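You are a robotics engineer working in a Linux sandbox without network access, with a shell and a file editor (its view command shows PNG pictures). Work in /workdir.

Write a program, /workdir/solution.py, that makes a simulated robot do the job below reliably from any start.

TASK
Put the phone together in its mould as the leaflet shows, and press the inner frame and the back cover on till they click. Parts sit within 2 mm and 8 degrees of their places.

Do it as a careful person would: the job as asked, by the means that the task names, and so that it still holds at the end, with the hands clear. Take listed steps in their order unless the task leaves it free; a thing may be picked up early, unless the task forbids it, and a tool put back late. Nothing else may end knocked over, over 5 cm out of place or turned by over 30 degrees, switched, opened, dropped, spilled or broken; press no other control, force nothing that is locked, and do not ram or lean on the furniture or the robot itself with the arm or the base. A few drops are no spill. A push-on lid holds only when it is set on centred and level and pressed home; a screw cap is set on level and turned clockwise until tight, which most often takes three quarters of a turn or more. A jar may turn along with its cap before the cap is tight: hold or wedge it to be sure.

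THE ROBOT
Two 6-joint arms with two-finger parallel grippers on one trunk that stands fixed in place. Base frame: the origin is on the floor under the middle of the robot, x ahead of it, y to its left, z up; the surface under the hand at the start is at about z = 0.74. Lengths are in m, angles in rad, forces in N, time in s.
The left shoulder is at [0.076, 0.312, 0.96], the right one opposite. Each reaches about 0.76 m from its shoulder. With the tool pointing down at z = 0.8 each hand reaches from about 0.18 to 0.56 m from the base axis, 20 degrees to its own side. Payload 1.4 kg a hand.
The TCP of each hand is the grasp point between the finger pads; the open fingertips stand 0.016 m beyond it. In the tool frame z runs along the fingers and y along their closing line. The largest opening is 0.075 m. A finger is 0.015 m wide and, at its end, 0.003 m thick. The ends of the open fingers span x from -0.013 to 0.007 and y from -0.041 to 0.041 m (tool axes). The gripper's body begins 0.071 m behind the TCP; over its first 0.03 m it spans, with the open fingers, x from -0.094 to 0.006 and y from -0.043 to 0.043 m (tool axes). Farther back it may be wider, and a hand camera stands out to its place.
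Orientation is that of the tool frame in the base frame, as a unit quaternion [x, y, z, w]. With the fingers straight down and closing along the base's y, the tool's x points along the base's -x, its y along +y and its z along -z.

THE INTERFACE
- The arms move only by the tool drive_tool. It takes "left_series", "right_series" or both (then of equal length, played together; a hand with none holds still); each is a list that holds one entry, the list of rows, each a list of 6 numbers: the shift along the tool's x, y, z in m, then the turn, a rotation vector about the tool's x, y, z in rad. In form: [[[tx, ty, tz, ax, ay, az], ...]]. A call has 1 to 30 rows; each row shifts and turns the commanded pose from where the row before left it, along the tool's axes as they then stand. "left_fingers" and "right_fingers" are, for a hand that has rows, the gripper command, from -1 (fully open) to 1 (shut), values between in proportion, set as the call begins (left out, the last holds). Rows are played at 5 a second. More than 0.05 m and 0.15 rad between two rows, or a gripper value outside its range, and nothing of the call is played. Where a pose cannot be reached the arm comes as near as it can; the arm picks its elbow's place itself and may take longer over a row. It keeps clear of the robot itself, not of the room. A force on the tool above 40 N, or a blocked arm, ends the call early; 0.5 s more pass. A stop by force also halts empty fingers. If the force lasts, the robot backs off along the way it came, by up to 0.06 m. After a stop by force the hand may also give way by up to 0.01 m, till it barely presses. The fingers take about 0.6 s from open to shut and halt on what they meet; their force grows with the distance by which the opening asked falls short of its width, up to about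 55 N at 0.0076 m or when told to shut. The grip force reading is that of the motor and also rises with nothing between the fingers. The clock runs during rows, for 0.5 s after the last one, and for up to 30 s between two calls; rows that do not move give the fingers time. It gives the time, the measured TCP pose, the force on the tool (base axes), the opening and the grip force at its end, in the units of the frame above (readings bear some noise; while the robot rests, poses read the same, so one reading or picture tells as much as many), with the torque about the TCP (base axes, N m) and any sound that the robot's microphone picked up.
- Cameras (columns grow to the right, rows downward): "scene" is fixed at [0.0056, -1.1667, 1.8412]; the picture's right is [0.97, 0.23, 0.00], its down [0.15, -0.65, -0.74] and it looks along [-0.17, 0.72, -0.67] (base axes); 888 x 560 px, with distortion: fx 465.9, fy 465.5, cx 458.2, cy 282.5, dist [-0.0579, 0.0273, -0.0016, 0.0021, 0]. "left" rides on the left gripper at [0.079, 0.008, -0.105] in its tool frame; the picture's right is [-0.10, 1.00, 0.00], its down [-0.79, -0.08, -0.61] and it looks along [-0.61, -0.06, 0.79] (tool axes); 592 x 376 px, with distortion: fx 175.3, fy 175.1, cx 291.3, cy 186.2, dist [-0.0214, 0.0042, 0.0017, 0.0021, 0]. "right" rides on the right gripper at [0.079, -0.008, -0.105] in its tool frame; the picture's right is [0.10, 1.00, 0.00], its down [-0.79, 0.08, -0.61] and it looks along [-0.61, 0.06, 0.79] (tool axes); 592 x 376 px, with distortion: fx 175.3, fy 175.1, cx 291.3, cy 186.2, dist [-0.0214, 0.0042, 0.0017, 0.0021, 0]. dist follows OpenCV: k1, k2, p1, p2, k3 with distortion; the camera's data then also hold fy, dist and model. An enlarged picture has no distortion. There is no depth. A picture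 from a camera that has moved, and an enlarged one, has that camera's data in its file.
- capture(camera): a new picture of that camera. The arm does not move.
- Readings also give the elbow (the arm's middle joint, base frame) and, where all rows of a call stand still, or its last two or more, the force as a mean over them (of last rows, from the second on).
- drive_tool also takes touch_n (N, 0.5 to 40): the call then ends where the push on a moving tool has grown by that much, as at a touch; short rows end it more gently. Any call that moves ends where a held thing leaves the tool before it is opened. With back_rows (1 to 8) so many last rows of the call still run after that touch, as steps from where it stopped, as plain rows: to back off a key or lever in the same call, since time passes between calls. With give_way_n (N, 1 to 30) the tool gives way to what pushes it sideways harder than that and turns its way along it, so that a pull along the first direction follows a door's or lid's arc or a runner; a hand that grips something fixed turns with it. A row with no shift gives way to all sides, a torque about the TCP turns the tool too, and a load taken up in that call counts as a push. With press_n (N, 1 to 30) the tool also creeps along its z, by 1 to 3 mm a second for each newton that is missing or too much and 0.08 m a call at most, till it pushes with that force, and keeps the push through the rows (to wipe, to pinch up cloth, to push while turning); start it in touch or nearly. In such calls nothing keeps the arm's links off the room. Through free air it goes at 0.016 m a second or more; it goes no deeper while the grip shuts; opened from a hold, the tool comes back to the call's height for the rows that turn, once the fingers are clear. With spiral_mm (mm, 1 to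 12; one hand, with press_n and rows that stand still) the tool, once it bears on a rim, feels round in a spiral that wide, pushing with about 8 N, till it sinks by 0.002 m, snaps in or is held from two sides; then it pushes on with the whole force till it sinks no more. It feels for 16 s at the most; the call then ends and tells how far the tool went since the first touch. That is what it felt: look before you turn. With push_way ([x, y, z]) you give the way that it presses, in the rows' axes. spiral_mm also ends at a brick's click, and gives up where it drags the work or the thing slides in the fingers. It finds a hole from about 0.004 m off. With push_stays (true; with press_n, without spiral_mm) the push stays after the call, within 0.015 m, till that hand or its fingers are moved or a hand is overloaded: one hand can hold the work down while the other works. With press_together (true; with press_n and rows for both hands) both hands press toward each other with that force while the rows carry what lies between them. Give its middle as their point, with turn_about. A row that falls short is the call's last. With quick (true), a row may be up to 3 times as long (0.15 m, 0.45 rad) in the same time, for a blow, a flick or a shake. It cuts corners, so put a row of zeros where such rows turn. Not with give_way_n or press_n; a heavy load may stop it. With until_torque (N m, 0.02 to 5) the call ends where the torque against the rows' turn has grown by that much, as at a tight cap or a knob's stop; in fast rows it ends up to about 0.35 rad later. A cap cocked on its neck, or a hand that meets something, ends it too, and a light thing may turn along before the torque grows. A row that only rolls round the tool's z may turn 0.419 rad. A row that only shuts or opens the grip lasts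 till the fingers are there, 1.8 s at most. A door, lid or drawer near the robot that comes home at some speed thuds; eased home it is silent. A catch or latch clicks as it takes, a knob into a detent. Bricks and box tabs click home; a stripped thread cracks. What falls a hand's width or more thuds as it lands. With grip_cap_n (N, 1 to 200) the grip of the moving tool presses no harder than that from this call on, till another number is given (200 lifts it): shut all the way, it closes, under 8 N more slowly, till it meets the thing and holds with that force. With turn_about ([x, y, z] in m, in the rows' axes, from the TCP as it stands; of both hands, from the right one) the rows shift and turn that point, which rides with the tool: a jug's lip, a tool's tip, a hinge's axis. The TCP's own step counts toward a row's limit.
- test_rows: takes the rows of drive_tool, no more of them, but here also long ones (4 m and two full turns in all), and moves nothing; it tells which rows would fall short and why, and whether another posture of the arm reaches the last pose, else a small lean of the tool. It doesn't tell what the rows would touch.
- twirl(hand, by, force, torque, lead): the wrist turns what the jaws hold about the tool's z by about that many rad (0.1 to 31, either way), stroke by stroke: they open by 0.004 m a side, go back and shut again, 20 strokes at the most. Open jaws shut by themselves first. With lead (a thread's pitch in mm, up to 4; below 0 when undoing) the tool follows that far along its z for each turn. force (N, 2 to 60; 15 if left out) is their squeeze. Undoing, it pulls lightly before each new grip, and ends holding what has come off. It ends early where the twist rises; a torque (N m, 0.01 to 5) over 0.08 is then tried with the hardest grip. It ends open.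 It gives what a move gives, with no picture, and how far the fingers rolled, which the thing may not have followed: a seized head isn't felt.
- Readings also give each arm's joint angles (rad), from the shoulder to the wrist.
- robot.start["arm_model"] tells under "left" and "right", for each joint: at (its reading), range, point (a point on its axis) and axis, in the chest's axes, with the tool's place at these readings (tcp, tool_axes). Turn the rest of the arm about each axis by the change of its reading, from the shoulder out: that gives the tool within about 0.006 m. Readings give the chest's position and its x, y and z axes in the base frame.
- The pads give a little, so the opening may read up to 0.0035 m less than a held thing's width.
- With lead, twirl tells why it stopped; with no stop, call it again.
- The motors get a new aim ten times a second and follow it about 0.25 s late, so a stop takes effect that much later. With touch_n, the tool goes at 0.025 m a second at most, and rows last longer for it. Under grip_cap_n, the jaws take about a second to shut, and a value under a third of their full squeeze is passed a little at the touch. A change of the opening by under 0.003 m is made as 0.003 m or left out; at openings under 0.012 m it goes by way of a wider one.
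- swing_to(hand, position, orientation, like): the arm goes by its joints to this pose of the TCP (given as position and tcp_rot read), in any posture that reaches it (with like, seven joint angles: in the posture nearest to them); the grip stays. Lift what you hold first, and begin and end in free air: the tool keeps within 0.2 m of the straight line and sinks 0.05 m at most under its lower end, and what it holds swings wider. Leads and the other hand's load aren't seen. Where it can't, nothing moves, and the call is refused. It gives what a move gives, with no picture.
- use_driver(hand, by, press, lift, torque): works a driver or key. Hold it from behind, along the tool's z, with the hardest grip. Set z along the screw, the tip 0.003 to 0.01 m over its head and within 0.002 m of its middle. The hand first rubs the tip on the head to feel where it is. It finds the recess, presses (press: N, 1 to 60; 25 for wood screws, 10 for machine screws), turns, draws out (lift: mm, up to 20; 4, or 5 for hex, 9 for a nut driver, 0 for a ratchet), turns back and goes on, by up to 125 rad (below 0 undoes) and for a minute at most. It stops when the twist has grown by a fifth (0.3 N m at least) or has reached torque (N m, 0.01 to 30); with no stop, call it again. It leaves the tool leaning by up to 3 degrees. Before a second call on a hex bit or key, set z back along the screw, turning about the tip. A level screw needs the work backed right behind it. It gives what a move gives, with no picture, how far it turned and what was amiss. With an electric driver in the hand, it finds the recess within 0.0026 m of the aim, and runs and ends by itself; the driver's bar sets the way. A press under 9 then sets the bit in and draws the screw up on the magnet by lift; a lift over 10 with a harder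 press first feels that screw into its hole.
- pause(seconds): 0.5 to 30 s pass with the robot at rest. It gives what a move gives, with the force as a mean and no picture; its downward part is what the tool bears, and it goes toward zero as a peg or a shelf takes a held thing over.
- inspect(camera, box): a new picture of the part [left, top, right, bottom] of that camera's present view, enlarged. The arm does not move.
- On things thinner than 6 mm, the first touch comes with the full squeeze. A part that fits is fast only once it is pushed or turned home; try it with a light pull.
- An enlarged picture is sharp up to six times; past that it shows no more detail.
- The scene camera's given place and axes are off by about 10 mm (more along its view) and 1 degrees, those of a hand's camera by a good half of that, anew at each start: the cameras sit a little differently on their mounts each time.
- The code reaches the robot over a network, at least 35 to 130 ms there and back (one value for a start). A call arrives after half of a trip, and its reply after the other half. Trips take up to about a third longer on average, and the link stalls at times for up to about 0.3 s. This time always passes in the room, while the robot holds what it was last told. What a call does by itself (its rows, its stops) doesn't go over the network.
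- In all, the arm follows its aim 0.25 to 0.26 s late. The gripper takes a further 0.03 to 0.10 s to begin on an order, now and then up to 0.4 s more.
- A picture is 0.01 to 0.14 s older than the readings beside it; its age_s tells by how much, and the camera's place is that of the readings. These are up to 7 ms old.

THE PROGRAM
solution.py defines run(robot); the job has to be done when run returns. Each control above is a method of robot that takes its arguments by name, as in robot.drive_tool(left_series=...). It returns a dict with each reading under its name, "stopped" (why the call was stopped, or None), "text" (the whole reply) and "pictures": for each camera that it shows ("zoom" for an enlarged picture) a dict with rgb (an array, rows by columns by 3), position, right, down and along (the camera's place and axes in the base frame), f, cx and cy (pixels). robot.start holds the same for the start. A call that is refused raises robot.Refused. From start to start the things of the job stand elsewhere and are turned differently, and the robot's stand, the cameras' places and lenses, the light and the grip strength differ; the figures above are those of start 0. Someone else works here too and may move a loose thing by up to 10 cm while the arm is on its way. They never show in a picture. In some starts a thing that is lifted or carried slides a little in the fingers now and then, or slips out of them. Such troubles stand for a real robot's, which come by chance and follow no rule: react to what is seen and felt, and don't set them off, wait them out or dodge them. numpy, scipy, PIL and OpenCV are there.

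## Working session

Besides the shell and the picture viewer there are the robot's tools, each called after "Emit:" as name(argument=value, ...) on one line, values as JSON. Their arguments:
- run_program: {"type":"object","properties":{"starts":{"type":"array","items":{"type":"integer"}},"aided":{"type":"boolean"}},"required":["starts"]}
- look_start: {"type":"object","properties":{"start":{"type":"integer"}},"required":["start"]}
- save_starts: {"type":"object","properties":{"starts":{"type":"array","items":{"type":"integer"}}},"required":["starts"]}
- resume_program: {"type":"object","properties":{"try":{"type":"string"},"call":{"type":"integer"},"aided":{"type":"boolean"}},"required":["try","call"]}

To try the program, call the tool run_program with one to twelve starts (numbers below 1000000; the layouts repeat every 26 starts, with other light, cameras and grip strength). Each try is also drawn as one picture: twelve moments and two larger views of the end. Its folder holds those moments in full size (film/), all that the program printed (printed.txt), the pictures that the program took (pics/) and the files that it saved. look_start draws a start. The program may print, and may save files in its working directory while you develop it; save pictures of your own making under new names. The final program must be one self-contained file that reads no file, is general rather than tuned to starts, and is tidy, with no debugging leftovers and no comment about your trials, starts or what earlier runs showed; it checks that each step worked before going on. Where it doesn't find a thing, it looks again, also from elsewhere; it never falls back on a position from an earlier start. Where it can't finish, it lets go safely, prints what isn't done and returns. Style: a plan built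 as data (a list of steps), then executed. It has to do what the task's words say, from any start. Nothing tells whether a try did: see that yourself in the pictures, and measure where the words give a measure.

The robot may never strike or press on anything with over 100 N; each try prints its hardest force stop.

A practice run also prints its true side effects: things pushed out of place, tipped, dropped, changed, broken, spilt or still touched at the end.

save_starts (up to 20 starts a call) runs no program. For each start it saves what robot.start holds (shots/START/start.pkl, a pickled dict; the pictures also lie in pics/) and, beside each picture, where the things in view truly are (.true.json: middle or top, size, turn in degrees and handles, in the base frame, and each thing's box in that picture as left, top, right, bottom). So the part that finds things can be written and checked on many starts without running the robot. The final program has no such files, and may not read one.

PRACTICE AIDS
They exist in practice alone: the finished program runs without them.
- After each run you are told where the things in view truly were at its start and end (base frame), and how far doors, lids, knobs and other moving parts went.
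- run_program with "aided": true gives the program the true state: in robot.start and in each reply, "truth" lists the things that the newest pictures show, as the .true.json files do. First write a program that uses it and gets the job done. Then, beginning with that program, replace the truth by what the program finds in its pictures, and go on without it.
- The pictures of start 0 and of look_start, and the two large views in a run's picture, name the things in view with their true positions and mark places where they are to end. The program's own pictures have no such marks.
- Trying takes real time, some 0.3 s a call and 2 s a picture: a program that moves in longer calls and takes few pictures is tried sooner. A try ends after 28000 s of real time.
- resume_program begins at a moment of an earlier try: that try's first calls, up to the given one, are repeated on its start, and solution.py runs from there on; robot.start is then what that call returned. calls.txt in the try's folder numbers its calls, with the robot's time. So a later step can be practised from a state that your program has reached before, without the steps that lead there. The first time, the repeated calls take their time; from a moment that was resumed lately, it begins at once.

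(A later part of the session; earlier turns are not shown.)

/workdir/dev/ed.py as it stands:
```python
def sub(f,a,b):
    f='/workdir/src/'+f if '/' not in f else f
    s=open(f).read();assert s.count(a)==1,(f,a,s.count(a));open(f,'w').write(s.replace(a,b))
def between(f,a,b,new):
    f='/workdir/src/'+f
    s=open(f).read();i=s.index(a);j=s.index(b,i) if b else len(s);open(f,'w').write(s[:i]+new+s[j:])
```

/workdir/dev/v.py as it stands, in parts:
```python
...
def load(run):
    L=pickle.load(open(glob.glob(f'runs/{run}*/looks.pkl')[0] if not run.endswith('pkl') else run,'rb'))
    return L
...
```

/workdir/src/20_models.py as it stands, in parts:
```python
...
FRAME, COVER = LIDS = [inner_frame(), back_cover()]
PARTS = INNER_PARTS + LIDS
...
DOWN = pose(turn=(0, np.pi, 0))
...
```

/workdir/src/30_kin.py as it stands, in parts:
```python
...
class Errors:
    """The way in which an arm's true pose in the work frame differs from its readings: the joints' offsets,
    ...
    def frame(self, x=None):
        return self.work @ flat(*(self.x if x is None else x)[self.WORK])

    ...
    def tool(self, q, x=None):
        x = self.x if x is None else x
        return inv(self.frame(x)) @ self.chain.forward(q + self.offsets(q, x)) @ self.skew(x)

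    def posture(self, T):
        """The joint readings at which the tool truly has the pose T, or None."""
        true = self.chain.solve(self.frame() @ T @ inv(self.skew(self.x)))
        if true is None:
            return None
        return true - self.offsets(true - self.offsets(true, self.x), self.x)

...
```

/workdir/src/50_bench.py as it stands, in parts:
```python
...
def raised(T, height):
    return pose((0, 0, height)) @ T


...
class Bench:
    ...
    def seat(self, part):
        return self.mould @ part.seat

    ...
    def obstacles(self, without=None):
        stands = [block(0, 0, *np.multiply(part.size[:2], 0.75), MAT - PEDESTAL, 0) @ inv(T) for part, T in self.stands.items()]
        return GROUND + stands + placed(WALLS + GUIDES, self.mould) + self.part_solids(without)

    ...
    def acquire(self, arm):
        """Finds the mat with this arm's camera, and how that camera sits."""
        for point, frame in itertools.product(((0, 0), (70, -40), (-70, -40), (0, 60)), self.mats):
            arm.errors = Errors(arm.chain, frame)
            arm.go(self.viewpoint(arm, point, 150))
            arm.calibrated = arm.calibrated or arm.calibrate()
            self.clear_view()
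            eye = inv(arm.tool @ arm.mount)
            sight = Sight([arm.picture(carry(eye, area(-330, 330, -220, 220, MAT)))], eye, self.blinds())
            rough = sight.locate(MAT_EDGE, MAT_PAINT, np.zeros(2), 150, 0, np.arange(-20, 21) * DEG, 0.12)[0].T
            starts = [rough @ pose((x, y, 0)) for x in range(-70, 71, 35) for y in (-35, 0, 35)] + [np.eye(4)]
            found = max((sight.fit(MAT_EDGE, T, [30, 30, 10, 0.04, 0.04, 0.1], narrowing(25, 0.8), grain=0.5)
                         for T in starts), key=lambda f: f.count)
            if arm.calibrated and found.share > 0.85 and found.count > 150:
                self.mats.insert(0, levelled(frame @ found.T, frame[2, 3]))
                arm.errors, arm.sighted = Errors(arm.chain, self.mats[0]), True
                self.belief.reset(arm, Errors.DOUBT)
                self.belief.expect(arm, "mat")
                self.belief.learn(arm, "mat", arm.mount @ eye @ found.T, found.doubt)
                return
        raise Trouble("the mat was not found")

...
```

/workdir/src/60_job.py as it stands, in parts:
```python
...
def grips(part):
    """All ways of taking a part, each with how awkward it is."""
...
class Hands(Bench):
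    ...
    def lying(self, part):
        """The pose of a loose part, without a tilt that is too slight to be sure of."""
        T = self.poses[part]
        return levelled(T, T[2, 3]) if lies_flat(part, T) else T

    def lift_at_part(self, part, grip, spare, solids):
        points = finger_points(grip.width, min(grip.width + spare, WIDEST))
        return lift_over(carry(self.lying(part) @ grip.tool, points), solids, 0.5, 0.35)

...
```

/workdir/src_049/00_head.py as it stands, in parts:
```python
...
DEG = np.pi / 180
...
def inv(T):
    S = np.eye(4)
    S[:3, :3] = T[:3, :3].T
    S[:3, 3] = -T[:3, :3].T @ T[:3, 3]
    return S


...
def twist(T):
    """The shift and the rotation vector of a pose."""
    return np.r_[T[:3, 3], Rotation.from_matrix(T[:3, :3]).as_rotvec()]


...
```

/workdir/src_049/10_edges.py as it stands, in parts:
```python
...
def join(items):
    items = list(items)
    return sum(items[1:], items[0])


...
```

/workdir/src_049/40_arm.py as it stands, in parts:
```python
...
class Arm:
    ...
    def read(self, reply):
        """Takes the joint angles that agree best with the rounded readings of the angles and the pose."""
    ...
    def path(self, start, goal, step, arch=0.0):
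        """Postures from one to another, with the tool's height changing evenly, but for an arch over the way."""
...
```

```bash
cd /workdir; grep -n "acquire\|PICK\|cand back\|cand inner" runs/065_start227/log.txt | cut -c1-220; tail -32 runs/065_start227/log.txt | cut -c1-220; grep -h "PICK back\|PICK inner" runs/065*/log.txt runs/049*/log.txt | cut -c1-200
```

```text
3:acquire left [8.35 -0.20 4.52 -0.12 0.31 0.17] [519.27 133.78 753.87 0.00 0.00 -89.87] c 10
8:cand inner frame ((0.72 -148.08 84.21 -3.05 0.07) (0.37 -134.07 84.39 -3.23 -0.11) (0.36 -43.78 89.02 -3.25 1.57))
10:cand back cover ((0.87 147.94 85.38 -3.44 -0.23) (0.39 -38.93 88.80 -3.19 2.42) (0.34 17.23 -2.44 -3.27 -0.41))
20:PICK logic board left spot [0.00 0.00 -0.35 0.00 0.00 90.00] roll/pitch [  0. -12.] elbows (1.09 1.25) cost 8.70 cpu 1.18 c 28
46:PICK charging board left spot [9.60 0.00 -0.25 0.00 0.00 0.00] roll/pitch [ 0. -6.] elbows (1.79 1.21) cost 10.11 cpu 0.78 c 78
70:PICK large camera left spot [0.00 0.00 0.43 0.00 0.00 0.00] roll/pitch [  0. -21.] elbows (0.89 1.04) cost 13.02 cpu 2.45 c 121
96:PICK small camera left spot [0.00 0.00 0.30 0.00 0.00 90.00] roll/pitch [  0. -33.] elbows (0.97 1.61) cost 14.24 cpu 3.78 c 172
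128:PICK earpiece left spot [0.00 0.00 0.45 0.00 0.00 0.00] roll/pitch [  0. -21.] elbows (1.13 1.36) cost 11.05 cpu 1.24 c 239
152:PICK selfie camera left spot [0.00 0.00 -0.05 0.00 0.00 0.00] roll/pitch [  0. -24.] elbows (0.96 1.29) cost 12.35 cpu 2.73 c 277
177:PICK motor left spot [0.00 0.00 0.45 0.00 0.00 90.00] roll/pitch [-0. -9.] elbows (1.40 1.38) cost 7.91 cpu 1.15 c 319
201:PICK loudspeaker left spot [12.00 0.00 0.45 0.00 0.00 0.00] roll/pitch [ 0. -6.] elbows (1.80 1.48) cost 9.34 cpu 0.50 c 355
227:PICK battery left spot [0.00 0.00 0.45 0.00 0.00 90.00] roll/pitch [ -0. -27.] elbows (0.94 1.73) cost 12.20 cpu 8.87 c 395
281:PICK inner frame left spot [51.90 0.00 0.35 0.00 0.00 90.00] roll/pitch [  0. -21.] elbows (0.96 1.41) cost 16.16 cpu 8.85 c 480
317:cand back cover ((0.89 148.67 86.18 -4.65 -0.32) (0.31 22.90 9.23 -21.44 1.15) (0.27 114.27 50.47 4.74 -151.19))
323:cand back cover ((0.88 148.73 86.27 -4.68 -0.34) (0.32 23.35 6.22 -17.65 0.01) (0.28 110.41 87.13 -5.66 -0.22))
329:cand back cover ((0.88 148.70 86.31 -4.74 -0.36) (0.29 110.42 87.22 -5.79 -0.22) (0.26 117.89 53.54 -5.82 -152.40))
335:cand back cover ((0.88 148.61 86.25 -4.58 -0.35) (0.28 110.00 86.90 -5.26 -0.32) (0.26 116.63 48.53 3.12 -153.69))
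341:cand back cover ((0.88 148.64 86.25 -4.64 -0.37) (0.28 110.30 87.19 -5.67 -0.30) (0.27 60.74 44.18 -9.20 -179.56))
347:cand back cover ((0.88 148.71 86.35 -4.76 -0.38) (0.29 110.47 87.38 -5.95 -0.27) (0.26 121.45 59.16 -12.43 -155.00))
353:cand back cover ((0.88 148.66 86.34 -4.73 -0.39) (0.29 110.47 87.36 -5.89 -0.27) (0.26 121.37 53.24 -4.27 -157.48))
359:cand back cover ((0.88 148.64 86.35 -4.68 -0.37) (0.33 23.78 7.25 -19.23 0.00) (0.29 110.46 87.37 -5.83 -0.24))
TROUBLE there is no way to take the back cover c 579
STATE back cover 579
  L126l t892 c585 tip [ 96.6  -9.2 144.5] d [ 1.7 -0.5  0.1] all 0.95/386 mat 0.96/238 mou 0.94/146 rul 1.00/14 
cand back cover ((0.88 148.61 86.25 -4.58 -0.35) (0.28 110.00 86.90 -5.26 -0.32) (0.26 116.63 48.53 3.12 -153.69))
  L127l t900 c588 tip [147.3  86.9  36. ] d [-0.3  0.3  0.5] all 0.84/126 mat 0.88/125 bac 0.83/215 [148.81 84.94 -3.57 -1.19 0.02 -0.11] 
  L128l t903 c591 tip [205.9  51.7  37. ] d [-0.4 -0.5 -1.1] !mat 0.60/94 !mat 0.60/94 mat 0.59/97 !mat 0.59/98 !mat 0.59/98 bac 0.86/220 [148.47 84.90 -3.53 -1.13 0.05 -0.13] 
TROUBLE there is no way to take the back cover c 591
STATE back cover 591
  L129l t918 c597 tip [ 96.2  -9.8 148. ] d [0.6 0.2 0.4] all 0.95/387 mat 0.95/236 mou 0.93/146 rul 1.00/13 
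cand back cover ((0.88 148.64 86.25 -4.64 -0.37) (0.28 110.30 87.19 -5.67 -0.30) (0.27 60.74 44.18 -9.20 -179.56))
  L130l t925 c600 tip [147.8  85.3  31.3] d [-0.9  0.5  0.6] !all 0.59/94 !all 0.59/94 all 0.59/94 !mat 0.59/84 !mat 0.59/84 mou 0.93/14 bac 0.76/208 [148.07 85.39 -3.56 -1.20 -0.13 -0.05] 
  L131l t929 c603 tip [206.   50.3  29.2] d [-2.   0.5 -1.5] !all 0.41/86 !all 0.41/86 !all 0.51/95 !all 0.51/95 all 0.57/99 !mat 0.57/98 !mat 0.57/98 bac 0.78/200 [148.35 85.12 -3.62 -1.19 -0.01 -0.19] 
TROUBLE there is no way to take the back cover c 603
STATE back cover 603
  L132l t946 c609 tip [ 95.6 -10.6 148.4] d [ 2.4 -0.7  0.5] all 0.97/402 mat 1.00/251 mou 0.93/148 rul 1.00/14 
cand back cover ((0.88 148.71 86.35 -4.76 -0.38) (0.29 110.47 87.38 -5.95 -0.27) (0.26 121.45 59.16 -12.43 -155.00))
  L133l t953 c612 tip [149.6  87.   38.3] d [-0.2  0.7  1.3] all 0.88/129 mat 0.89/126 bac 0.84/215 [148.44 84.81 -3.32 -1.40 0.09 -0.01] 
  L134l t956 c615 tip [208.4  54.5  35.6] d [-1.7  0.1 -1.7] !mat 0.58/94 !mat 0.58/94 mat 0.58/94 !mat 0.57/94 !mat 0.57/94 bac 0.77/198 [148.47 84.92 -3.46 -1.27 0.08 -0.09] 
TROUBLE there is no way to take the back cover c 615
STATE back cover 615
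  L135l t972 c621 tip [ 95.9  -9.7 146.8] d [ 1.2 -0.   0.2] all 0.97/399 mat 1.00/249 mou 0.93/148 rul 1.00/14 
cand back cover ((0.88 148.66 86.34 -4.73 -0.39) (0.29 110.47 87.36 -5.89 -0.27) (0.26 121.37 53.24 -4.27 -157.48))
  L136l t979 c624 tip [148.6  85.9  35.5] d [-0.1  0.1  0.3] all 0.84/126 mat 0.88/126 bac 0.76/208 [149.09 84.87 -3.60 -1.13 0.03 -0.09] 
  L137l t982 c627 tip [207.8  52.6  35.9] d [-0.8  0.3 -0.2] !mat 0.57/96 !mat 0.57/96 mat 0.57/96 !mat 0.57/96 !mat 0.57/96 bac 0.81/207 [148.80 84.82 -3.56 -1.09 0.11 -0.07] 
TROUBLE there is no way to take the back cover c 627
STATE back cover 627
  L138l t997 c633 tip [ 97.1  -9.5 146.9] d [ 1.  -0.3  0. ] all 0.95/384 mat 0.95/235 mou 0.94/145 rul 1.00/13 
cand back cover ((0.88 148.64 86.35 -4.68 -0.37) (0.33 23.78 7.25 -19.23 0.00) (0.29 110.46 87.37 -5.83 -0.24))
  L139l t1004 c636 tip [149.3  87.   36.7] d [-0.7  0.7  0.3] all 0.86/126 mat 0.89/126 bac 0.79/211 [149.08 84.79 -3.56 -1.16 0.13 0.03] 
  L140l t1007 c639 tip [207.6  52.3  35.7] d [-0.6  0.3 -0. ] !mat 0.57/96 !mat 0.57/96 mat 0.57/96 !mat 0.57/96 !mat 0.57/96 bac 0.79/201 [148.87 84.87 -3.63 -1.06 0.17 0.01] 
TROUBLE there is no way to take the back cover c 639
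END calls 641 cpu 293.32
PICK inner frame left spot [0.00 0.00 0.80 0.00 0.00 0.00] roll/pitch [ 0. -6.] elbows (1.24 1.26) cost 9.34 cpu 2.42 c 475
PICK back cover right spot [0.00 0.00 -1.50 0.00 0.00 180.00] roll/pitch [ 0. -3.] elbows (1.17 1.25) cost 7.59 cpu 1.89 c 533
PICK inner frame left spot [0.00 0.00 0.80 0.00 0.00 0.00] roll/pitch [ 0. -0.] elbows (1.57 1.62) cost 7.64 cpu 1.53 c 503
PICK back cover left spot [-45.00 0.00 -1.50 0.00 0.00 0.00] roll/pitch [  0. -18.] elbows (0.87 2.03) cost 10.89 cpu 4.46 c 555
PICK back cover left spot [0.00 0.00 -1.23 0.00 0.00 0.00] roll/pitch [ 0. -0.] elbows (1.61 1.62) cost 6.69 cpu 1.24 c 639
PICK inner frame left spot [51.90 0.00 0.35 0.00 0.00 90.00] roll/pitch [  0. -33.] elbows (0.97 0.93) cost 21.09 cpu 12.33 c 507
PICK back cover right spot [53.50 17.50 1.70 0.00 0.00 90.00] roll/pitch [ -0. -24.] elbows (0.98 1.38) cost 14.86 cpu 7.80 c 571
PICK inner frame left spot [51.90 0.00 0.35 0.00 0.00 90.00] roll/pitch [  0. -30.] elbows (1.02 0.98) cost 19.76 cpu 10.18 c 632
PICK back cover right spot [53.50 17.50 1.70 0.00 0.00 90.00] roll/pitch [ -0. -24.] elbows (0.98 1.38) cost 14.85 cpu 7.78 c 691
PICK inner frame left spot [-15.00 0.00 0.80 0.00 0.00 0.00] roll/pitch [  0. -15.] elbows (0.90 1.20) cost 12.26 cpu 4.76 c 496
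PICK inner frame left spot [0.00 0.00 0.80 0.00 0.00 0.00] roll/pitch [  0. -15.] elbows (0.87 1.12) cost 12.09 cpu 4.62 c 542
PICK back cover right spot [45.00 0.00 -1.50 0.00 0.00 0.00] roll/pitch [ 0. -0.] elbows (1.02 1.49) cost 9.64 cpu 2.62 c 593
PICK inner frame left spot [0.00 0.00 0.80 0.00 0.00 180.00] roll/pitch [-4. -0.] elbows (0.83 1.58) cost 13.55 cpu 6.13 c 597
PICK inner frame left spot [0.00 0.00 0.80 0.00 0.00 180.00] roll/pitch [-4. -0.] elbows (0.86 1.56) cost 12.33 cpu 5.04 c 646
PICK back cover right spot [53.50 17.50 1.70 0.00 0.00 90.00] roll/pitch [  0. -36.] elbows (0.93 0.86) cost 21.56 cpu 10.97 c 699
PICK inner frame left spot [51.90 0.00 0.35 0.00 0.00 90.00] roll/pitch [  0. -21.] elbows (0.96 1.41) cost 16.16 cpu 8.85 c 480
PICK inner frame left spot [-45.00 0.00 0.80 0.00 0.00 180.00] roll/pitch [-4. -0.] elbows (0.83 1.44) cost 16.32 cpu 9.08 c 540
PICK inner frame left spot [-45.00 0.00 0.80 0.00 0.00 180.00] roll/pitch [-4. -0.] elbows (0.84 1.44) cost 15.95 cpu 8.60 c 578
PICK back cover right spot [53.50 17.50 1.70 0.00 0.00 90.00] roll/pitch [ -0. -27.] elbows (0.89 1.20) cost 16.72 cpu 8.71 c 663
PICK inner frame left spot [0.00 0.00 0.80 0.00 0.00 0.00] roll/pitch [ 0. -0.] elbows (1.68 1.74) cost 7.38 cpu 1.52 c 448
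PICK back cover left spot [-15.00 0.00 -1.50 0.00 0.00 0.00] roll/pitch [  0. -18.] elbows (0.88 2.05) cost 9.63 cpu 3.15 c 509
PICK inner frame left spot [-45.00 0.00 0.80 0.00 0.00 0.00] roll/pitch [  0. -18.] elbows (0.87 1.17) cost 14.59 cpu 8.12 c 527
PICK back cover right spot [0.00 0.00 -1.50 0.00 0.00 0.00] roll/pitch [ 0. -0.] elbows (1.09 1.54) cost 7.26 cpu 1.83 c 583
PICK inner frame left spot [0.00 0.00 0.80 0.00 0.00 180.00] roll/pitch [ 0. -0.] elbows (1.06 1.58) cost 9.19 cpu 2.38 c 517
PICK back cover right spot [45.00 -0.00 -1.50 0.00 0.00 180.00] roll/pitch [  0. -21.] elbows (0.91 1.17) cost 13.19 cpu 6.80 c 567
PICK inner frame left spot [0.00 0.00 0.80 0.00 0.00 0.00] roll/pitch [ 0. -0.] elbows (1.64 1.71) cost 7.46 cpu 1.64 c 450
PICK back cover left spot [-30.00 0.00 -1.50 0.00 0.00 0.00] roll/pitch [  0. -18.] elbows (0.93 2.05) cost 10.02 cpu 3.88 c 503
PICK inner frame left spot [0.00 0.00 0.80 0.00 0.00 0.00] roll/pitch [  0. -15.] elbows (1.05 1.07) cost 11.95 cpu 4.60 c 462
PICK back cover right spot [0.00 0.00 -1.50 0.00 0.00 180.00] roll/pitch [ 0. -0.] elbows (1.31 1.46) cost 6.33 cpu 1.63 c 520
PICK inner frame left spot [51.90 0.00 0.35 0.00 0.00 90.00] roll/pitch [ -0. -24.] elbows (0.95 1.27) cost 17.22 cpu 11.27 c 558
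PICK back cover right spot [53.50 17.50 1.70 0.00 0.00 90.00] roll/pitch [  0. -30.] elbows (0.89 1.02) cost 18.34 cpu 11.55 c 620
PICK inner frame left spot [51.90 0.00 0.35 0.00 0.00 90.00] roll/pitch [  0. -33.] elbows (1.02 1.01) cost 20.51 cpu 11.60 c 503
PICK back cover right spot [53.50 17.50 1.70 0.00 0.00 90.00] roll/pitch [ -0. -24.] elbows (1.00 1.38) cost 14.81 cpu 9.00 c 561
PICK inner frame left spot [-45.00 0.00 0.80 0.00 0.00 180.00] roll/pitch [-4. -0.] elbows (0.81 1.42) cost 16.74 cpu 10.15 c 497
PICK back cover right spot [53.50 17.50 1.70 0.00 0.00 90.00] roll/pitch [ -0. -27.] elbows (0.95 1.24) cost 16.41 cpu 10.16 c 582
PICK inner frame left spot [-45.00 0.00 0.80 0.00 0.00 180.00] roll/pitch [-4. -0.] elbows (0.81 1.44) cost 16.87 cpu 10.33 c 501
PICK back cover right spot [53.50 17.50 1.70 0.00 0.00 90.00] roll/pitch [ -0. -27.] elbows (0.89 1.20) cost 16.76 cpu 11.00 c 572
```

```bash
cd /workdir; cat dev/common.py; ls runs/065_start227/*.pkl; sed -n 300,316p runs/065_start227/log.txt | cut -c1-200; grep -n acquire runs/065_start226/log.txt; cat dev/plan.py | head -40
```

```text
import glob,pickle,sys,time,os
os.chdir('/workdir')
import numpy as np
np.set_printoptions(precision=2,suppress=True,linewidth=220)
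def source(upto=89): return ''.join(open(f).read() for f in sorted(glob.glob('/workdir/src/*.py')) if int(f.split('/')[-1][:2])<=upto)
exec(compile(source(),'src','exec'),globals())
def read_cam(c): return from_axes([c['right'],c['down'],c['along']],1000*np.array(c['position']))
def loadex(path,pre=''):
    V={}
    log,mv=pickle.load(open(path,'rb'))
    for tag,P,r in log:
        c=r['pictures']['zoom'];c['reply']={k:v for k,v in r.items() if k not in('pictures','text')}
        V.setdefault(pre+tag,[]).append(c)
    return V
def draw(p,model,T,solids=(),col=(255,0,0),im=None,k=2):
    if im is None: im=cv2.resize(p.rgb.astype(np.uint8),None,fx=k,fy=k,interpolation=cv2.INTER_CUBIC)
    P=carry(T,model.seen_from(inv(T)[:3,3]));P=P[~hidden(P,np.zeros(3),solids)&p.shows(P)]
    for u in p.project(P):
        cv2.circle(im,tuple(np.rint(((u+.5)*k-.5)*16).astype(int).tolist()),14,col,-1,cv2.LINE_AA,4)
    return im
def sheet(ims,out,cols=3):
    h=max(i.shape[0] for i in ims);w=max(i.shape[1] for i in ims);W=np.zeros((h*((len(ims)+cols-1)//cols),w*cols,3),np.uint8)
    for k,i in enumerate(ims): W[k//cols*h:k//cols*h+i.shape[0],k%cols*w:k%cols*w+i.shape[1]]=np.nan_to_num(i).clip(0,255)
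    cv2.imwrite(out,W[...,::-1])
D6=np.array([1,1,1,1/DEG,1/DEG,1/DEG])
runs/065_start227/hops.pkl
runs/065_start227/looks.pkl
runs/065_start227/state_121.pkl
runs/065_start227/state_172.pkl
runs/065_start227/state_221.pkl
runs/065_start227/state_239.pkl
runs/065_start227/state_277.pkl
runs/065_start227/state_28.pkl
runs/065_start227/state_319.pkl
runs/065_start227/state_355.pkl
runs/065_start227/state_395.pkl
runs/065_start227/state_446.pkl
runs/065_start227/state_449.pkl
runs/065_start227/state_452.pkl
runs/065_start227/state_480.pkl
runs/065_start227/state_527.pkl
runs/065_start227/state_542.pkl
runs/065_start227/state_555.pkl
runs/065_start227/state_567.pkl
runs/065_start227/state_579.pkl
runs/065_start227/state_591.pkl
runs/065_start227/state_603.pkl
runs/065_start227/state_615.pkl
runs/065_start227/state_627.pkl
runs/065_start227/state_78.pkl
  RELEASE inner frame [-0.30 -0.02 4.37 0.15 0.17 0.06] spare 8 c 519
     kick [-0.   0.  -0.3]
  L112l t763 c524 tip [ 51.9 -17.4  19.5] d [0.  0.2 0.5] mou 0.95/288 inn 1.00/140 [0.35 -20.63 5.00 0.06 -0.07 -0.25] 
  L113l t766 c527 tip [-7.5 18.7 23.2] d [ 1.3 -0.1  0.2] mou 0.88/255 inn 1.00/140 [0.31 -20.59 4.95 0.11 0.00 -0.13] 
  OFFSET inner frame [0.18 -0.61 1.45 0.11 0.00 -0.07] sd z 0.09 c 527
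STATE press inner frame 527
  L114l t772 c530 tip [ -7.9 -22.   18.7] d [-0.4  1.4 -0. ] mou 0.94/199 
  AIM left c 531
  L115l t777 c534 tip [ -7.3 -21.4  13.4] d [-0.6  0.2 -0.2] mou 0.95/197 
  L116l t780 c536 tip [ -6.6 -19.4  10. ] d [-0.4  0.1 -0.1] mou 0.95/198 
  HOPS 2 first [ 0.2 -1.6 -1.3] rms [0.6 0.5 0.7] bias [-0.1 -0.1 -0.1  0.1 -0.1 -0. ]
  HEARD snap c 540
  PUSH clicks 1 calls 4 tip [ -7.5 -19.1   8. ]
STATE back cover 542
TROUBLE there is no way to take the back cover c 542
STATE back cover 542
  L117l t811 c549 tip [ 93.9 -10.5 151.7] d [ 0.8 -1.9  0.5] all 0.72/292 mat 1.00/251 mou 0.92/146 rul 1.00/14 
3:acquire left [-0.05 3.05 -2.54 0.39 -0.42 0.40] [505.61 134.47 752.08 0.00 0.00 -87.52] c 10
160:acquire right [-3.33 2.44 -8.95 0.18 0.18 0.77] [515.41 139.35 753.55 -0.00 -0.00 -91.26] c 313
"""offline test of the grip planner on the true layouts"""
from common import *
import json
class R:
    def swing_to(s,**k): return s.start
P=dict(zip([p.name for p in INNER_PARTS+[FRAME,COVER]],[(150,-55,3),(-140,-55,-4),(140,5,6),(200,5,-2),(205,-80,-4),(205,-40,3),(-140,5,0),(-200,-55,6),(0,108,3),(-148,105,0),(148,105,0)]))
L={4:(393,-65,-90),8:(393,-15,-90),24:(443,-65,-90),17:(443,-15,-90),0:(443,85,-90),2:(443,135,-90),9:(493,-15,-90),20:(493,35,-90),6:(493,85,-90),18:(493,135,-90),3:(430,338,-45)}
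for s in ([int(a) for a in sys.argv[1:]] or L):
    r=R();r.start=pickle.load(open(f'shots/{s}/start.pkl','rb'));x,y,a=L[s]
    W=flat(x,y,753,a*DEG)@pose((0,20,0))
    Bench.find_mats=lambda self:[W]
    b=Hands(r);b.belief.put('mould',flat(0,-20,0),np.zeros(6));b.mould_known=True
    for p in INNER_PARTS+[FRAME,COVER]:
        u,v,w=P[p.name];b.suppose(p,flat(u,v-20,PEDESTAL,w*DEG),1,0,0,0);b.loose.add(p);b.stands[p]=b.poses[p]
    print('start',s,L[s])
    for p in INNER_PARTS+[FRAME,COVER]:
        t=time.time()
        try:
            g=b.choose_grip(p,b.seat(p));lean=twist(inv(g.spot)@g.tool@DOWN)*D6
            rooms=[g.arm.errors.posture(T@g.tool)[2] for T in (b.lying(p),b.seat(p)) for h in (0,15)]
            print('  %-15s %s q%4.0f xy %5.1f %5.1f z %.1f roll %2.0f pitch %3.0f hover %.1f cost %.1f elbow %.2f %.2f cpu %.1f'%(p.name,g.arm.side[0],yaw_of(g.spot)/DEG,*g.spot[:3,3],lean[3],-lean[4],max(b.lift_at(b.seat(p),g.tool,g.width,2.5,b.obstacles(p)),p.hover),g.cost,min(rooms[:2]),min(rooms[2:]),time.time()-t))
            b.active=g.arm
        except Trouble as e: print('  ',e,time.time()-t)
        b.loose.discard(p);b.fitted.add(p)
```

```bash
cd /workdir; cat > dev/ls.py <<'EOF'
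"""load a saved state offline: from ls import *; b=state('065_start227',542)"""
import glob,pickle,sys,time,os,io
os.chdir('/workdir')
import numpy as np
import __main__ as M
exec(compile(''.join(open(f).read() for f in sorted(glob.glob('/workdir/src/*.py')) if int(f.split('/')[-1][:2])<90),'src','exec'),globals())
np.set_printoptions(precision=2,suppress=True,linewidth=220)
D6=np.array([1,1,1,1/DEG,1/DEG,1/DEG])
BY={p.name:p for p in PARTS}
def state(run,call):
    class L(pickle.Unpickler):
        def persistent_load(s,x):
            return None if x=='robot' else BY[x[5:]] if x.startswith('part:') else globals()[x[6:]]
    return L(open(glob.glob(f'/workdir/runs/{run}*/state_{call}.pkl')[0],'rb')).load()
EOF
cat > /tmp/t.py <<'EOF'
import sys; sys.path.insert(0,'/workdir/dev')
from ls import *
b=state('065_start227',527)
for a in b.arms: print(a.side,a.sighted,twist(a.errors.frame())*D6)
print([twist(m)*D6 for m in b.mats])
p=COVER;b.fitted.add(FRAME)
solids=b.obstacles(p)
for g in grips(p):
    if abs(g.spot[0,3])>40 or g.width<10:
        lean=twist(inv(g.spot)@g.tool@DOWN)*D6
        if lean[4]<-32 and g.width<50 and abs(g.spot[0,3]-53.5)<.1 and abs(g.spot[1,3]-17.5)<.1:
            for a in b.arms[:1]:
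                print(twist(g.spot)*D6,lean[3:5],b.lift_at_part(p,g,4,solids),[a.errors.posture(raised(T@g.tool,12)) for T in (b.lying(p),b.seat(p))])
EOF
python3 /tmp/t.py
```

```text
right False [512.5 187.5 753.   -0.   -0.  -90. ]
left True [517.07 139.36 753.18   0.     0.   -89.88]
[array([509.08, 134.78, 753.  ,   0.  ,   0.  , -89.5 ]), array([512.5, 187.5, 753. ,  -0. ,  -0. , -90. ]), array([525., 125., 753.,  -0.,  -0., -93.]), array([500., 125., 753.,   0.,   0., -87.])]
[53.5 17.5  1.7  0.   0.  90. ] [  0. -33.] 0.0 [None, None]
[53.5 17.5  1.7  0.   0.  90. ] [  0. -36.] 0.0 [array([0.53, 1.32, 0.58, 0.68, 1.88, 0.45]), None]
[ 53.5  17.5   1.7  -0.   -0.  -90. ] [  0. -33.] 0.0 [None, None]
[ 53.5  17.5   1.7  -0.   -0.  -90. ] [  0. -36.] 0.0 [None, None]
```

```bash
cd /workdir; python3 - <<'EOF'
import sys; sys.path.insert(0,'/workdir/dev')
from ed import *
sub('50_bench.py','''                arm.errors, arm.sighted = Errors(arm.chain, self.mats[0]), True
''','''                for other in self.arms:
                    other.errors = other.errors if other.sighted else Errors(other.chain, self.mats[0])
                arm.sighted = True
''')
EOF
grep -n "cand battery" runs/065_start224/log.txt | cut -c1-200; sed -n '/STATE battery/,/STATE check/p' runs/065_start224/log.txt | cut -c1-250; sed -n 1,8p runs/065_start224/log.txt | cut -c1-200
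```

```text
10:cand battery ((0.41 0.94 66.84 -3.32 2.66) (0.40 -106.68 82.36 -3.16 0.07) (0.33 -105.78 75.45 -3.20 0.04))
233:cand battery ((0.82 1.80 90.99 -6.14 3.11) (0.44 -97.27 88.99 -11.58 -89.87) (0.43 3.45 62.91 -6.50 2.90))
239:cand battery ((0.32 -68.97 27.41 -13.01 -89.38) (0.31 41.60 -57.28 18.64 0.15) (0.28 -9.79 -50.39 20.32 0.05))
243:cand battery ((0.86 -0.34 88.90 -4.14 3.11) (0.50 -99.71 85.06 -5.55 -89.53) (0.42 -201.17 83.67 -3.58 -89.73))
254:cand battery ((0.79 0.26 88.54 -3.35 2.85) (0.39 1.37 60.10 -3.24 0.18) (0.34 39.47 92.28 -3.09 -0.19))
269:cand battery ((0.88 -0.44 89.00 -4.29 3.21) (0.45 0.80 67.71 -4.20 3.43) (0.45 -113.21 106.24 -26.51 89.61))
STATE battery 423
  L83l t674 c430 tip [-37.4 -57.9 149.2] d [ 1.  -1.   0.4] all 0.72/577 mat 1.00/362 mou 0.97/306 +rul 1.00/64 
  L84l t677 c436 tip [-151.7  -40.1  152.3] d [ 2.1 -0.9  0.5] all 0.88/721 mat 0.96/388 mou 0.90/266 +rul 1.00/89 
  L85r t686 c443 tip [158.  -44.  145.6] d [ 1.8 -0.7 -0.4] all 0.92/648 mat 1.00/373 mou 0.94/246 -rul 1.00/89 
cand battery ((0.82 1.80 90.99 -6.14 3.11) (0.44 -97.27 88.99 -11.58 -89.87) (0.43 3.45 62.91 -6.50 2.90))
  L86r t696 c446 tip [ 6.8 81.9 25.6] d [ 0.1 -1.4 -1. ] all 0.91/254 mat 0.99/125 mou 0.94/114 -bat 0.97/209 [-0.42 88.63 -3.71 -0.24 -0.06 3.10] 
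  L87r t699 c449 tip [-53.1  48.5  25.7] d [0.5 0.7 0.7] all 0.83/197 mat 0.80/76 mou 0.91/127 bat 0.93/196 [-0.44 88.67 -3.72 -0.18 -0.08 3.04] 
  L88l t711 c457 tip [-195.6 -114.8  146.3] d [-0.4  0.1 -0.9] all 0.95/641 mat 1.00/342 mou 0.94/205 +rul 1.00/89 
  L89l t716 c463 tip [ -26.5 -114.5  149.9] d [-1.9  1.  -0.1] all 0.95/776 mat 1.00/384 mou 0.96/295 +rul 0.96/77 
  L90r t725 c470 tip [ 199.8 -128.5  145.1] d [-0.5 -0.1 -1.4] all 0.94/611 mat 1.00/332 mou 0.95/180 +rul 1.00/89 
cand battery ((0.32 -68.97 27.41 -13.01 -89.38) (0.31 41.60 -57.28 18.64 0.15) (0.28 -9.79 -50.39 20.32 0.05))
  L91r t734 c476 tip [201.8  13.  148.3] d [-1.2 -0.6  0.5] all 0.92/623 mat 1.00/260 mou 0.95/277 +rul 1.00/19 
  L92r t738 c482 tip [ 53.5  -5.2 152.8] d [0.7 0.3 0.9] all 0.77/648 mat 0.95/275 mou 0.88/265 -+rul 1.00/40 
  L93l t748 c489 tip [-203.5   24.1  149.8] d [2.  0.4 1.5] all 0.78/557 mat 1.00/286 mou 0.91/266 -rul 1.00/27 
cand battery ((0.86 -0.34 88.90 -4.14 3.11) (0.50 -99.71 85.06 -5.55 -89.53) (0.42 -201.17 83.67 -3.58 -89.73))
  L94l t757 c492 tip [-97.4  97.2  28.9] d [-0.3  0.7  0.5] all 0.78/317 mat 1.00/132 mou 0.87/123 +!bat 0.67/18 [-99.69 86.05 -2.53 -1.13 -0.59 -89.44] bat 0.67/18 [-99.70 86.47 -2.98 -0.99 -0.36 -89.41] 
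  AIM left c 493
TROUBLE the things on the mat are not where they were c 496
  L95l t761 c496 tip [-25.2  99.4  36.8] d [0. 0. 0.] !all 0.07/23 !all 0.09/21 !all 0.07/23 !all 0.10/24 !all 0.36/114 !all 0.43/97 
TROUBLE the battery was not found c 496
  L96l t766 c502 tip [-39.8 -54.3 151.9] d [-3.  -3.7 -5.9] mat 0.98/346 mat 0.98/355 rul 0.73/46 
MOULD True [0.01 -19.56 0.00 0.00 0.00 0.05]
  L97l t770 c508 tip [-152.3  -41.9  148. ] d [3.3 3.5 4.1] all 0.91/620 mat 0.96/390 mou 0.90/256 rul 1.00/89 
  L98r t779 c515 tip [154.7 -44.6 146.8] d [ 0.6  0.2 -0.9] all 0.97/625 mat 1.00/385 mou 0.94/246 rul 1.00/89 
cand inner frame ((0.83 -148.30 84.02 -3.05 0.10) (0.40 -44.71 86.15 -2.92 -0.15) (0.35 -149.09 80.36 -3.07 3.87))
cand battery ((0.79 0.26 88.54 -3.35 2.85) (0.39 1.37 60.10 -3.24 0.18) (0.34 39.47 92.28 -3.09 -0.19))
cand back cover ((0.70 148.08 85.24 -3.59 -0.07) (0.40 19.65 -36.33 -3.04 0.08) (0.39 -38.46 88.91 -3.20 1.52))
STATE battery 515
PICK battery right spot [0.00 0.00 0.45 0.00 0.00 90.00] roll/pitch [  0. -36.] elbows (0.88 1.53) cost 15.51 cpu 15.10 c 515
  L99r t807 c518 tip [-0.2 90.8 14.8] d [-0.2  0.1 -0.1] all 0.77/108 !mat 0.23/5 !mat 0.23/5 mou 0.83/103 bat 0.95/205 [0.17 88.63 -3.20 0.00 0.00 2.97] 
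  AIM right c 519
  L100r t813 c523 tip [-0.1 91.9  5.7] d [0.2 0.2 0.3] all 0.86/95 !mat 0.43/6 !mat 0.43/6 mou 0.92/89 bat 0.91/197 [0.15 88.64 -3.20 0.00 0.00 2.96] 
  L101r t836 c533 tip [-0.8 93.3  1.8] d [-2.  -0.8  0.5] !all 0.33/76 !all 0.33/75 all 0.83/90 !mat 0.46/6 !mat 0.46/6 mou 0.94/89 bat 0.91/196 [0.16 88.65 -3.20 0.00 0.00 2.94] 
  HOPS 9 first [-0.2 -1.7 -0. ] rms [0.8 1.1 1.9] bias [-0.1 -0.  -0.  -0.2 -0.1 -0.1]
  CLOSED at [-0.05 0.67 0.40 -0.01 0.04 0.08] opening 69.00 of 70 kick [-0.1 -0.5 -2.3]
  L102r t840 c537 tip [-0.3 92.8 -1.4] d [ 0.5  0.  -0.8] !all 0.60/82 !all 0.60/82 all 0.59/81 !mat 0.12/5 !mat 0.12/5 mou 0.86/83 bat 0.97/195 [0.04 88.61 -3.19 0.15 -0.53 3.06] 
TROUBLE the fingers have a poor hold on the battery c 537
STATE battery 539
  FINGERS 75.00 got 73.00 c 542
  L103r t850 c547 tip [ 51.8  -7.  149.5] d [ 0.5 -0.7  0.1] all 0.83/698 mat 1.00/289 mou 0.93/283 -+rul 1.00/41 
cand battery ((0.88 -0.44 89.00 -4.29 3.21) (0.45 0.80 67.71 -4.20 3.43) (0.45 -113.21 106.24 -26.51 89.61))
  FINGERS 75.00 got 73.00 c 549
  L104r t858 c551 tip [ 2.9 81.1 32.5] d [-0.3  0.4  0.1] all 0.90/251 mat 0.99/126 mou 0.94/109 -bat 0.97/209 [-0.33 88.51 -3.64 -0.25 -0.10 3.22] 
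  L105r t862 c554 tip [-56.3  47.1  34.4] d [ 1.6  0.7 -0.6] all 0.93/208 mat 0.88/87 mou 0.97/123 bat 0.95/206 [-0.34 88.60 -3.68 -0.17 -0.09 3.16] 
PICK battery right spot [0.00 0.00 0.45 0.00 0.00 90.00] roll/pitch [  0. -36.] elbows (0.88 1.53) cost 15.52 cpu 15.20 c 554
  FINGERS 75.00 got 73.00 c 556
  L106r t881 c558 tip [-2.4 92.9 21.3] d [-1.7 -0.4  0.7] !all 0.48/117 !all 0.48/117 all 0.88/120 mat 0.69/18 mou 0.93/103 bat 0.88/190 [-0.03 88.33 -3.20 0.00 0.00 3.16] 
  AIM right c 559
  L107r t887 c563 tip [ 1.  92.7  3.8] d [0.  0.1 0.1] all 0.85/94 !mat 0.40/6 !mat 0.40/6 mou 0.92/88 bat 0.93/201 [0.01 88.37 -3.20 0.00 0.00 3.14] 
  L108r t893 c567 tip [ 0.3 93.3  1. ] d [ 0.2  0.  -0.3] all 0.83/91 !mat 0.43/6 !mat 0.43/6 mou 0.90/86 bat 0.94/203 [0.01 88.39 -3.20 0.00 0.00 3.14] 
  FINGERS 75.00 got 73.00 c 568
  HOPS 3 first [ 1.3 -0.4 -1.6] rms [0.2 1.3 1.1] bias [ 0.  -0.  -0.2  0.  -0.1 -0. ]
  CLOSED at [0.20 -0.61 -0.53 0.08 -0.09 -0.04] opening 68.90 of 70 kick [0.  0.4 1.7]
  L109r t896 c572 tip [ 0.2 93.7  2.5] d [-0.2  0.1 -0. ] all 0.62/93 !mat 0.25/11 !mat 0.23/10 !mou 0.62/82 mou 0.93/89 bat 0.98/200 [0.65 88.69 -1.90 0.07 -0.37 2.90] 
     held 1.00/99 68.90 [0.06 0.02 -0.26 -0.02 0.02 0.04] to seat [8.56 108.51 -3.90 0.07 -0.37 2.88]
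  IN HAND [0.37 0.15 -0.13 0.48 -0.03 0.21]
  L110r t903 c576 tip [ -6.3 -16.7  23.3] d [ 1.3  0.4 -0.6] mou 0.69/296 
     held 1.00/99 68.90 [0.09 0.02 -0.26 -0.02 0.05 0.04] to seat [2.04 -1.99 16.90 -0.45 -0.13 0.28]
  AIM right c 577
  L111r t909 c581 tip [ -7.2 -16.9   9.1] d [-0.8 -0.4 -0.2] mou 0.77/238 
     held 1.00/99 68.90 [0.10 0.02 -0.27 -0.03 0.05 0.04] to seat [1.16 -2.21 2.73 -0.50 -0.22 -0.05]
  L112r t926 c589 tip [ -8.1 -14.3   9.4] d [0.1 0.5 0.2] mou 0.76/255 
     held 1.00/99 68.90 [0.08 0.02 -0.26 -0.02 0.05 0.04] to seat [0.14 0.43 2.92 0.04 -0.09 -0.03]
  HOPS 7 first [ 2.  -1.7 -3.6] rms [0.4 0.7 0.7] bias [-0.1 -0.1 -0.1 -0.5 -0.1 -0.1]
  RELEASE battery [0.14 0.43 2.92 0.04 -0.09 -0.03] spare 8 c 589
     kick [0.  0.1 0. ]
  L113r t930 c593 tip [ -9.6 -12.6  22.4] d [ 0.  -0.2  0.3] mou 0.78/297 bat 1.00/99 [-8.18 -19.43 2.37 0.08 0.04 -0.50] 
  L114r t933 c596 tip [-79.6  -9.7  23.7] d [ 0.9  0.4 -0.6] mou 0.76/279 bat 0.99/98 [-8.20 -19.30 2.24 -0.03 0.08 -0.54] 
  OFFSET battery [0.03 0.51 0.24 -0.03 0.08 -0.49] sd z 0.17 c 596
STATE check 596
  AIM right c 0
  AIM left c 1
acquire right [-6.46 5.58 7.59 0.37 -0.04 0.37] [506.29 -12.46 752.16 -0.00 -0.00 -90.19] c 10
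  L0r t16 c16 tip [ 37.5 -59.6 150.3] d [-0.8 -0.5 -0.1] mat 0.95/328 mat 0.95/328 !rul 0.42/27 
MOULD True [-0.16 -19.53 0.00 0.00 0.00 0.04]
acquire left [3.41 -5.05 -0.81 0.27 0.19 -0.50] [505.97 -14.09 751.72 0.00 0.00 -88.43] c 23
  L1l t34 c29 tip [-154.   -37.6  148.7] d [ 0.2 -4.   0.3] all 0.90/611 mat 0.97/389 mou 0.89/255 rul 1.00/89 
  L2r t43 c36 tip [155.2 -46.2 150.1] d [ 0.2 -1.4  0.3] all 0.97/625 mat 1.00/385 mou 0.94/245 rul 1.00/89 
```

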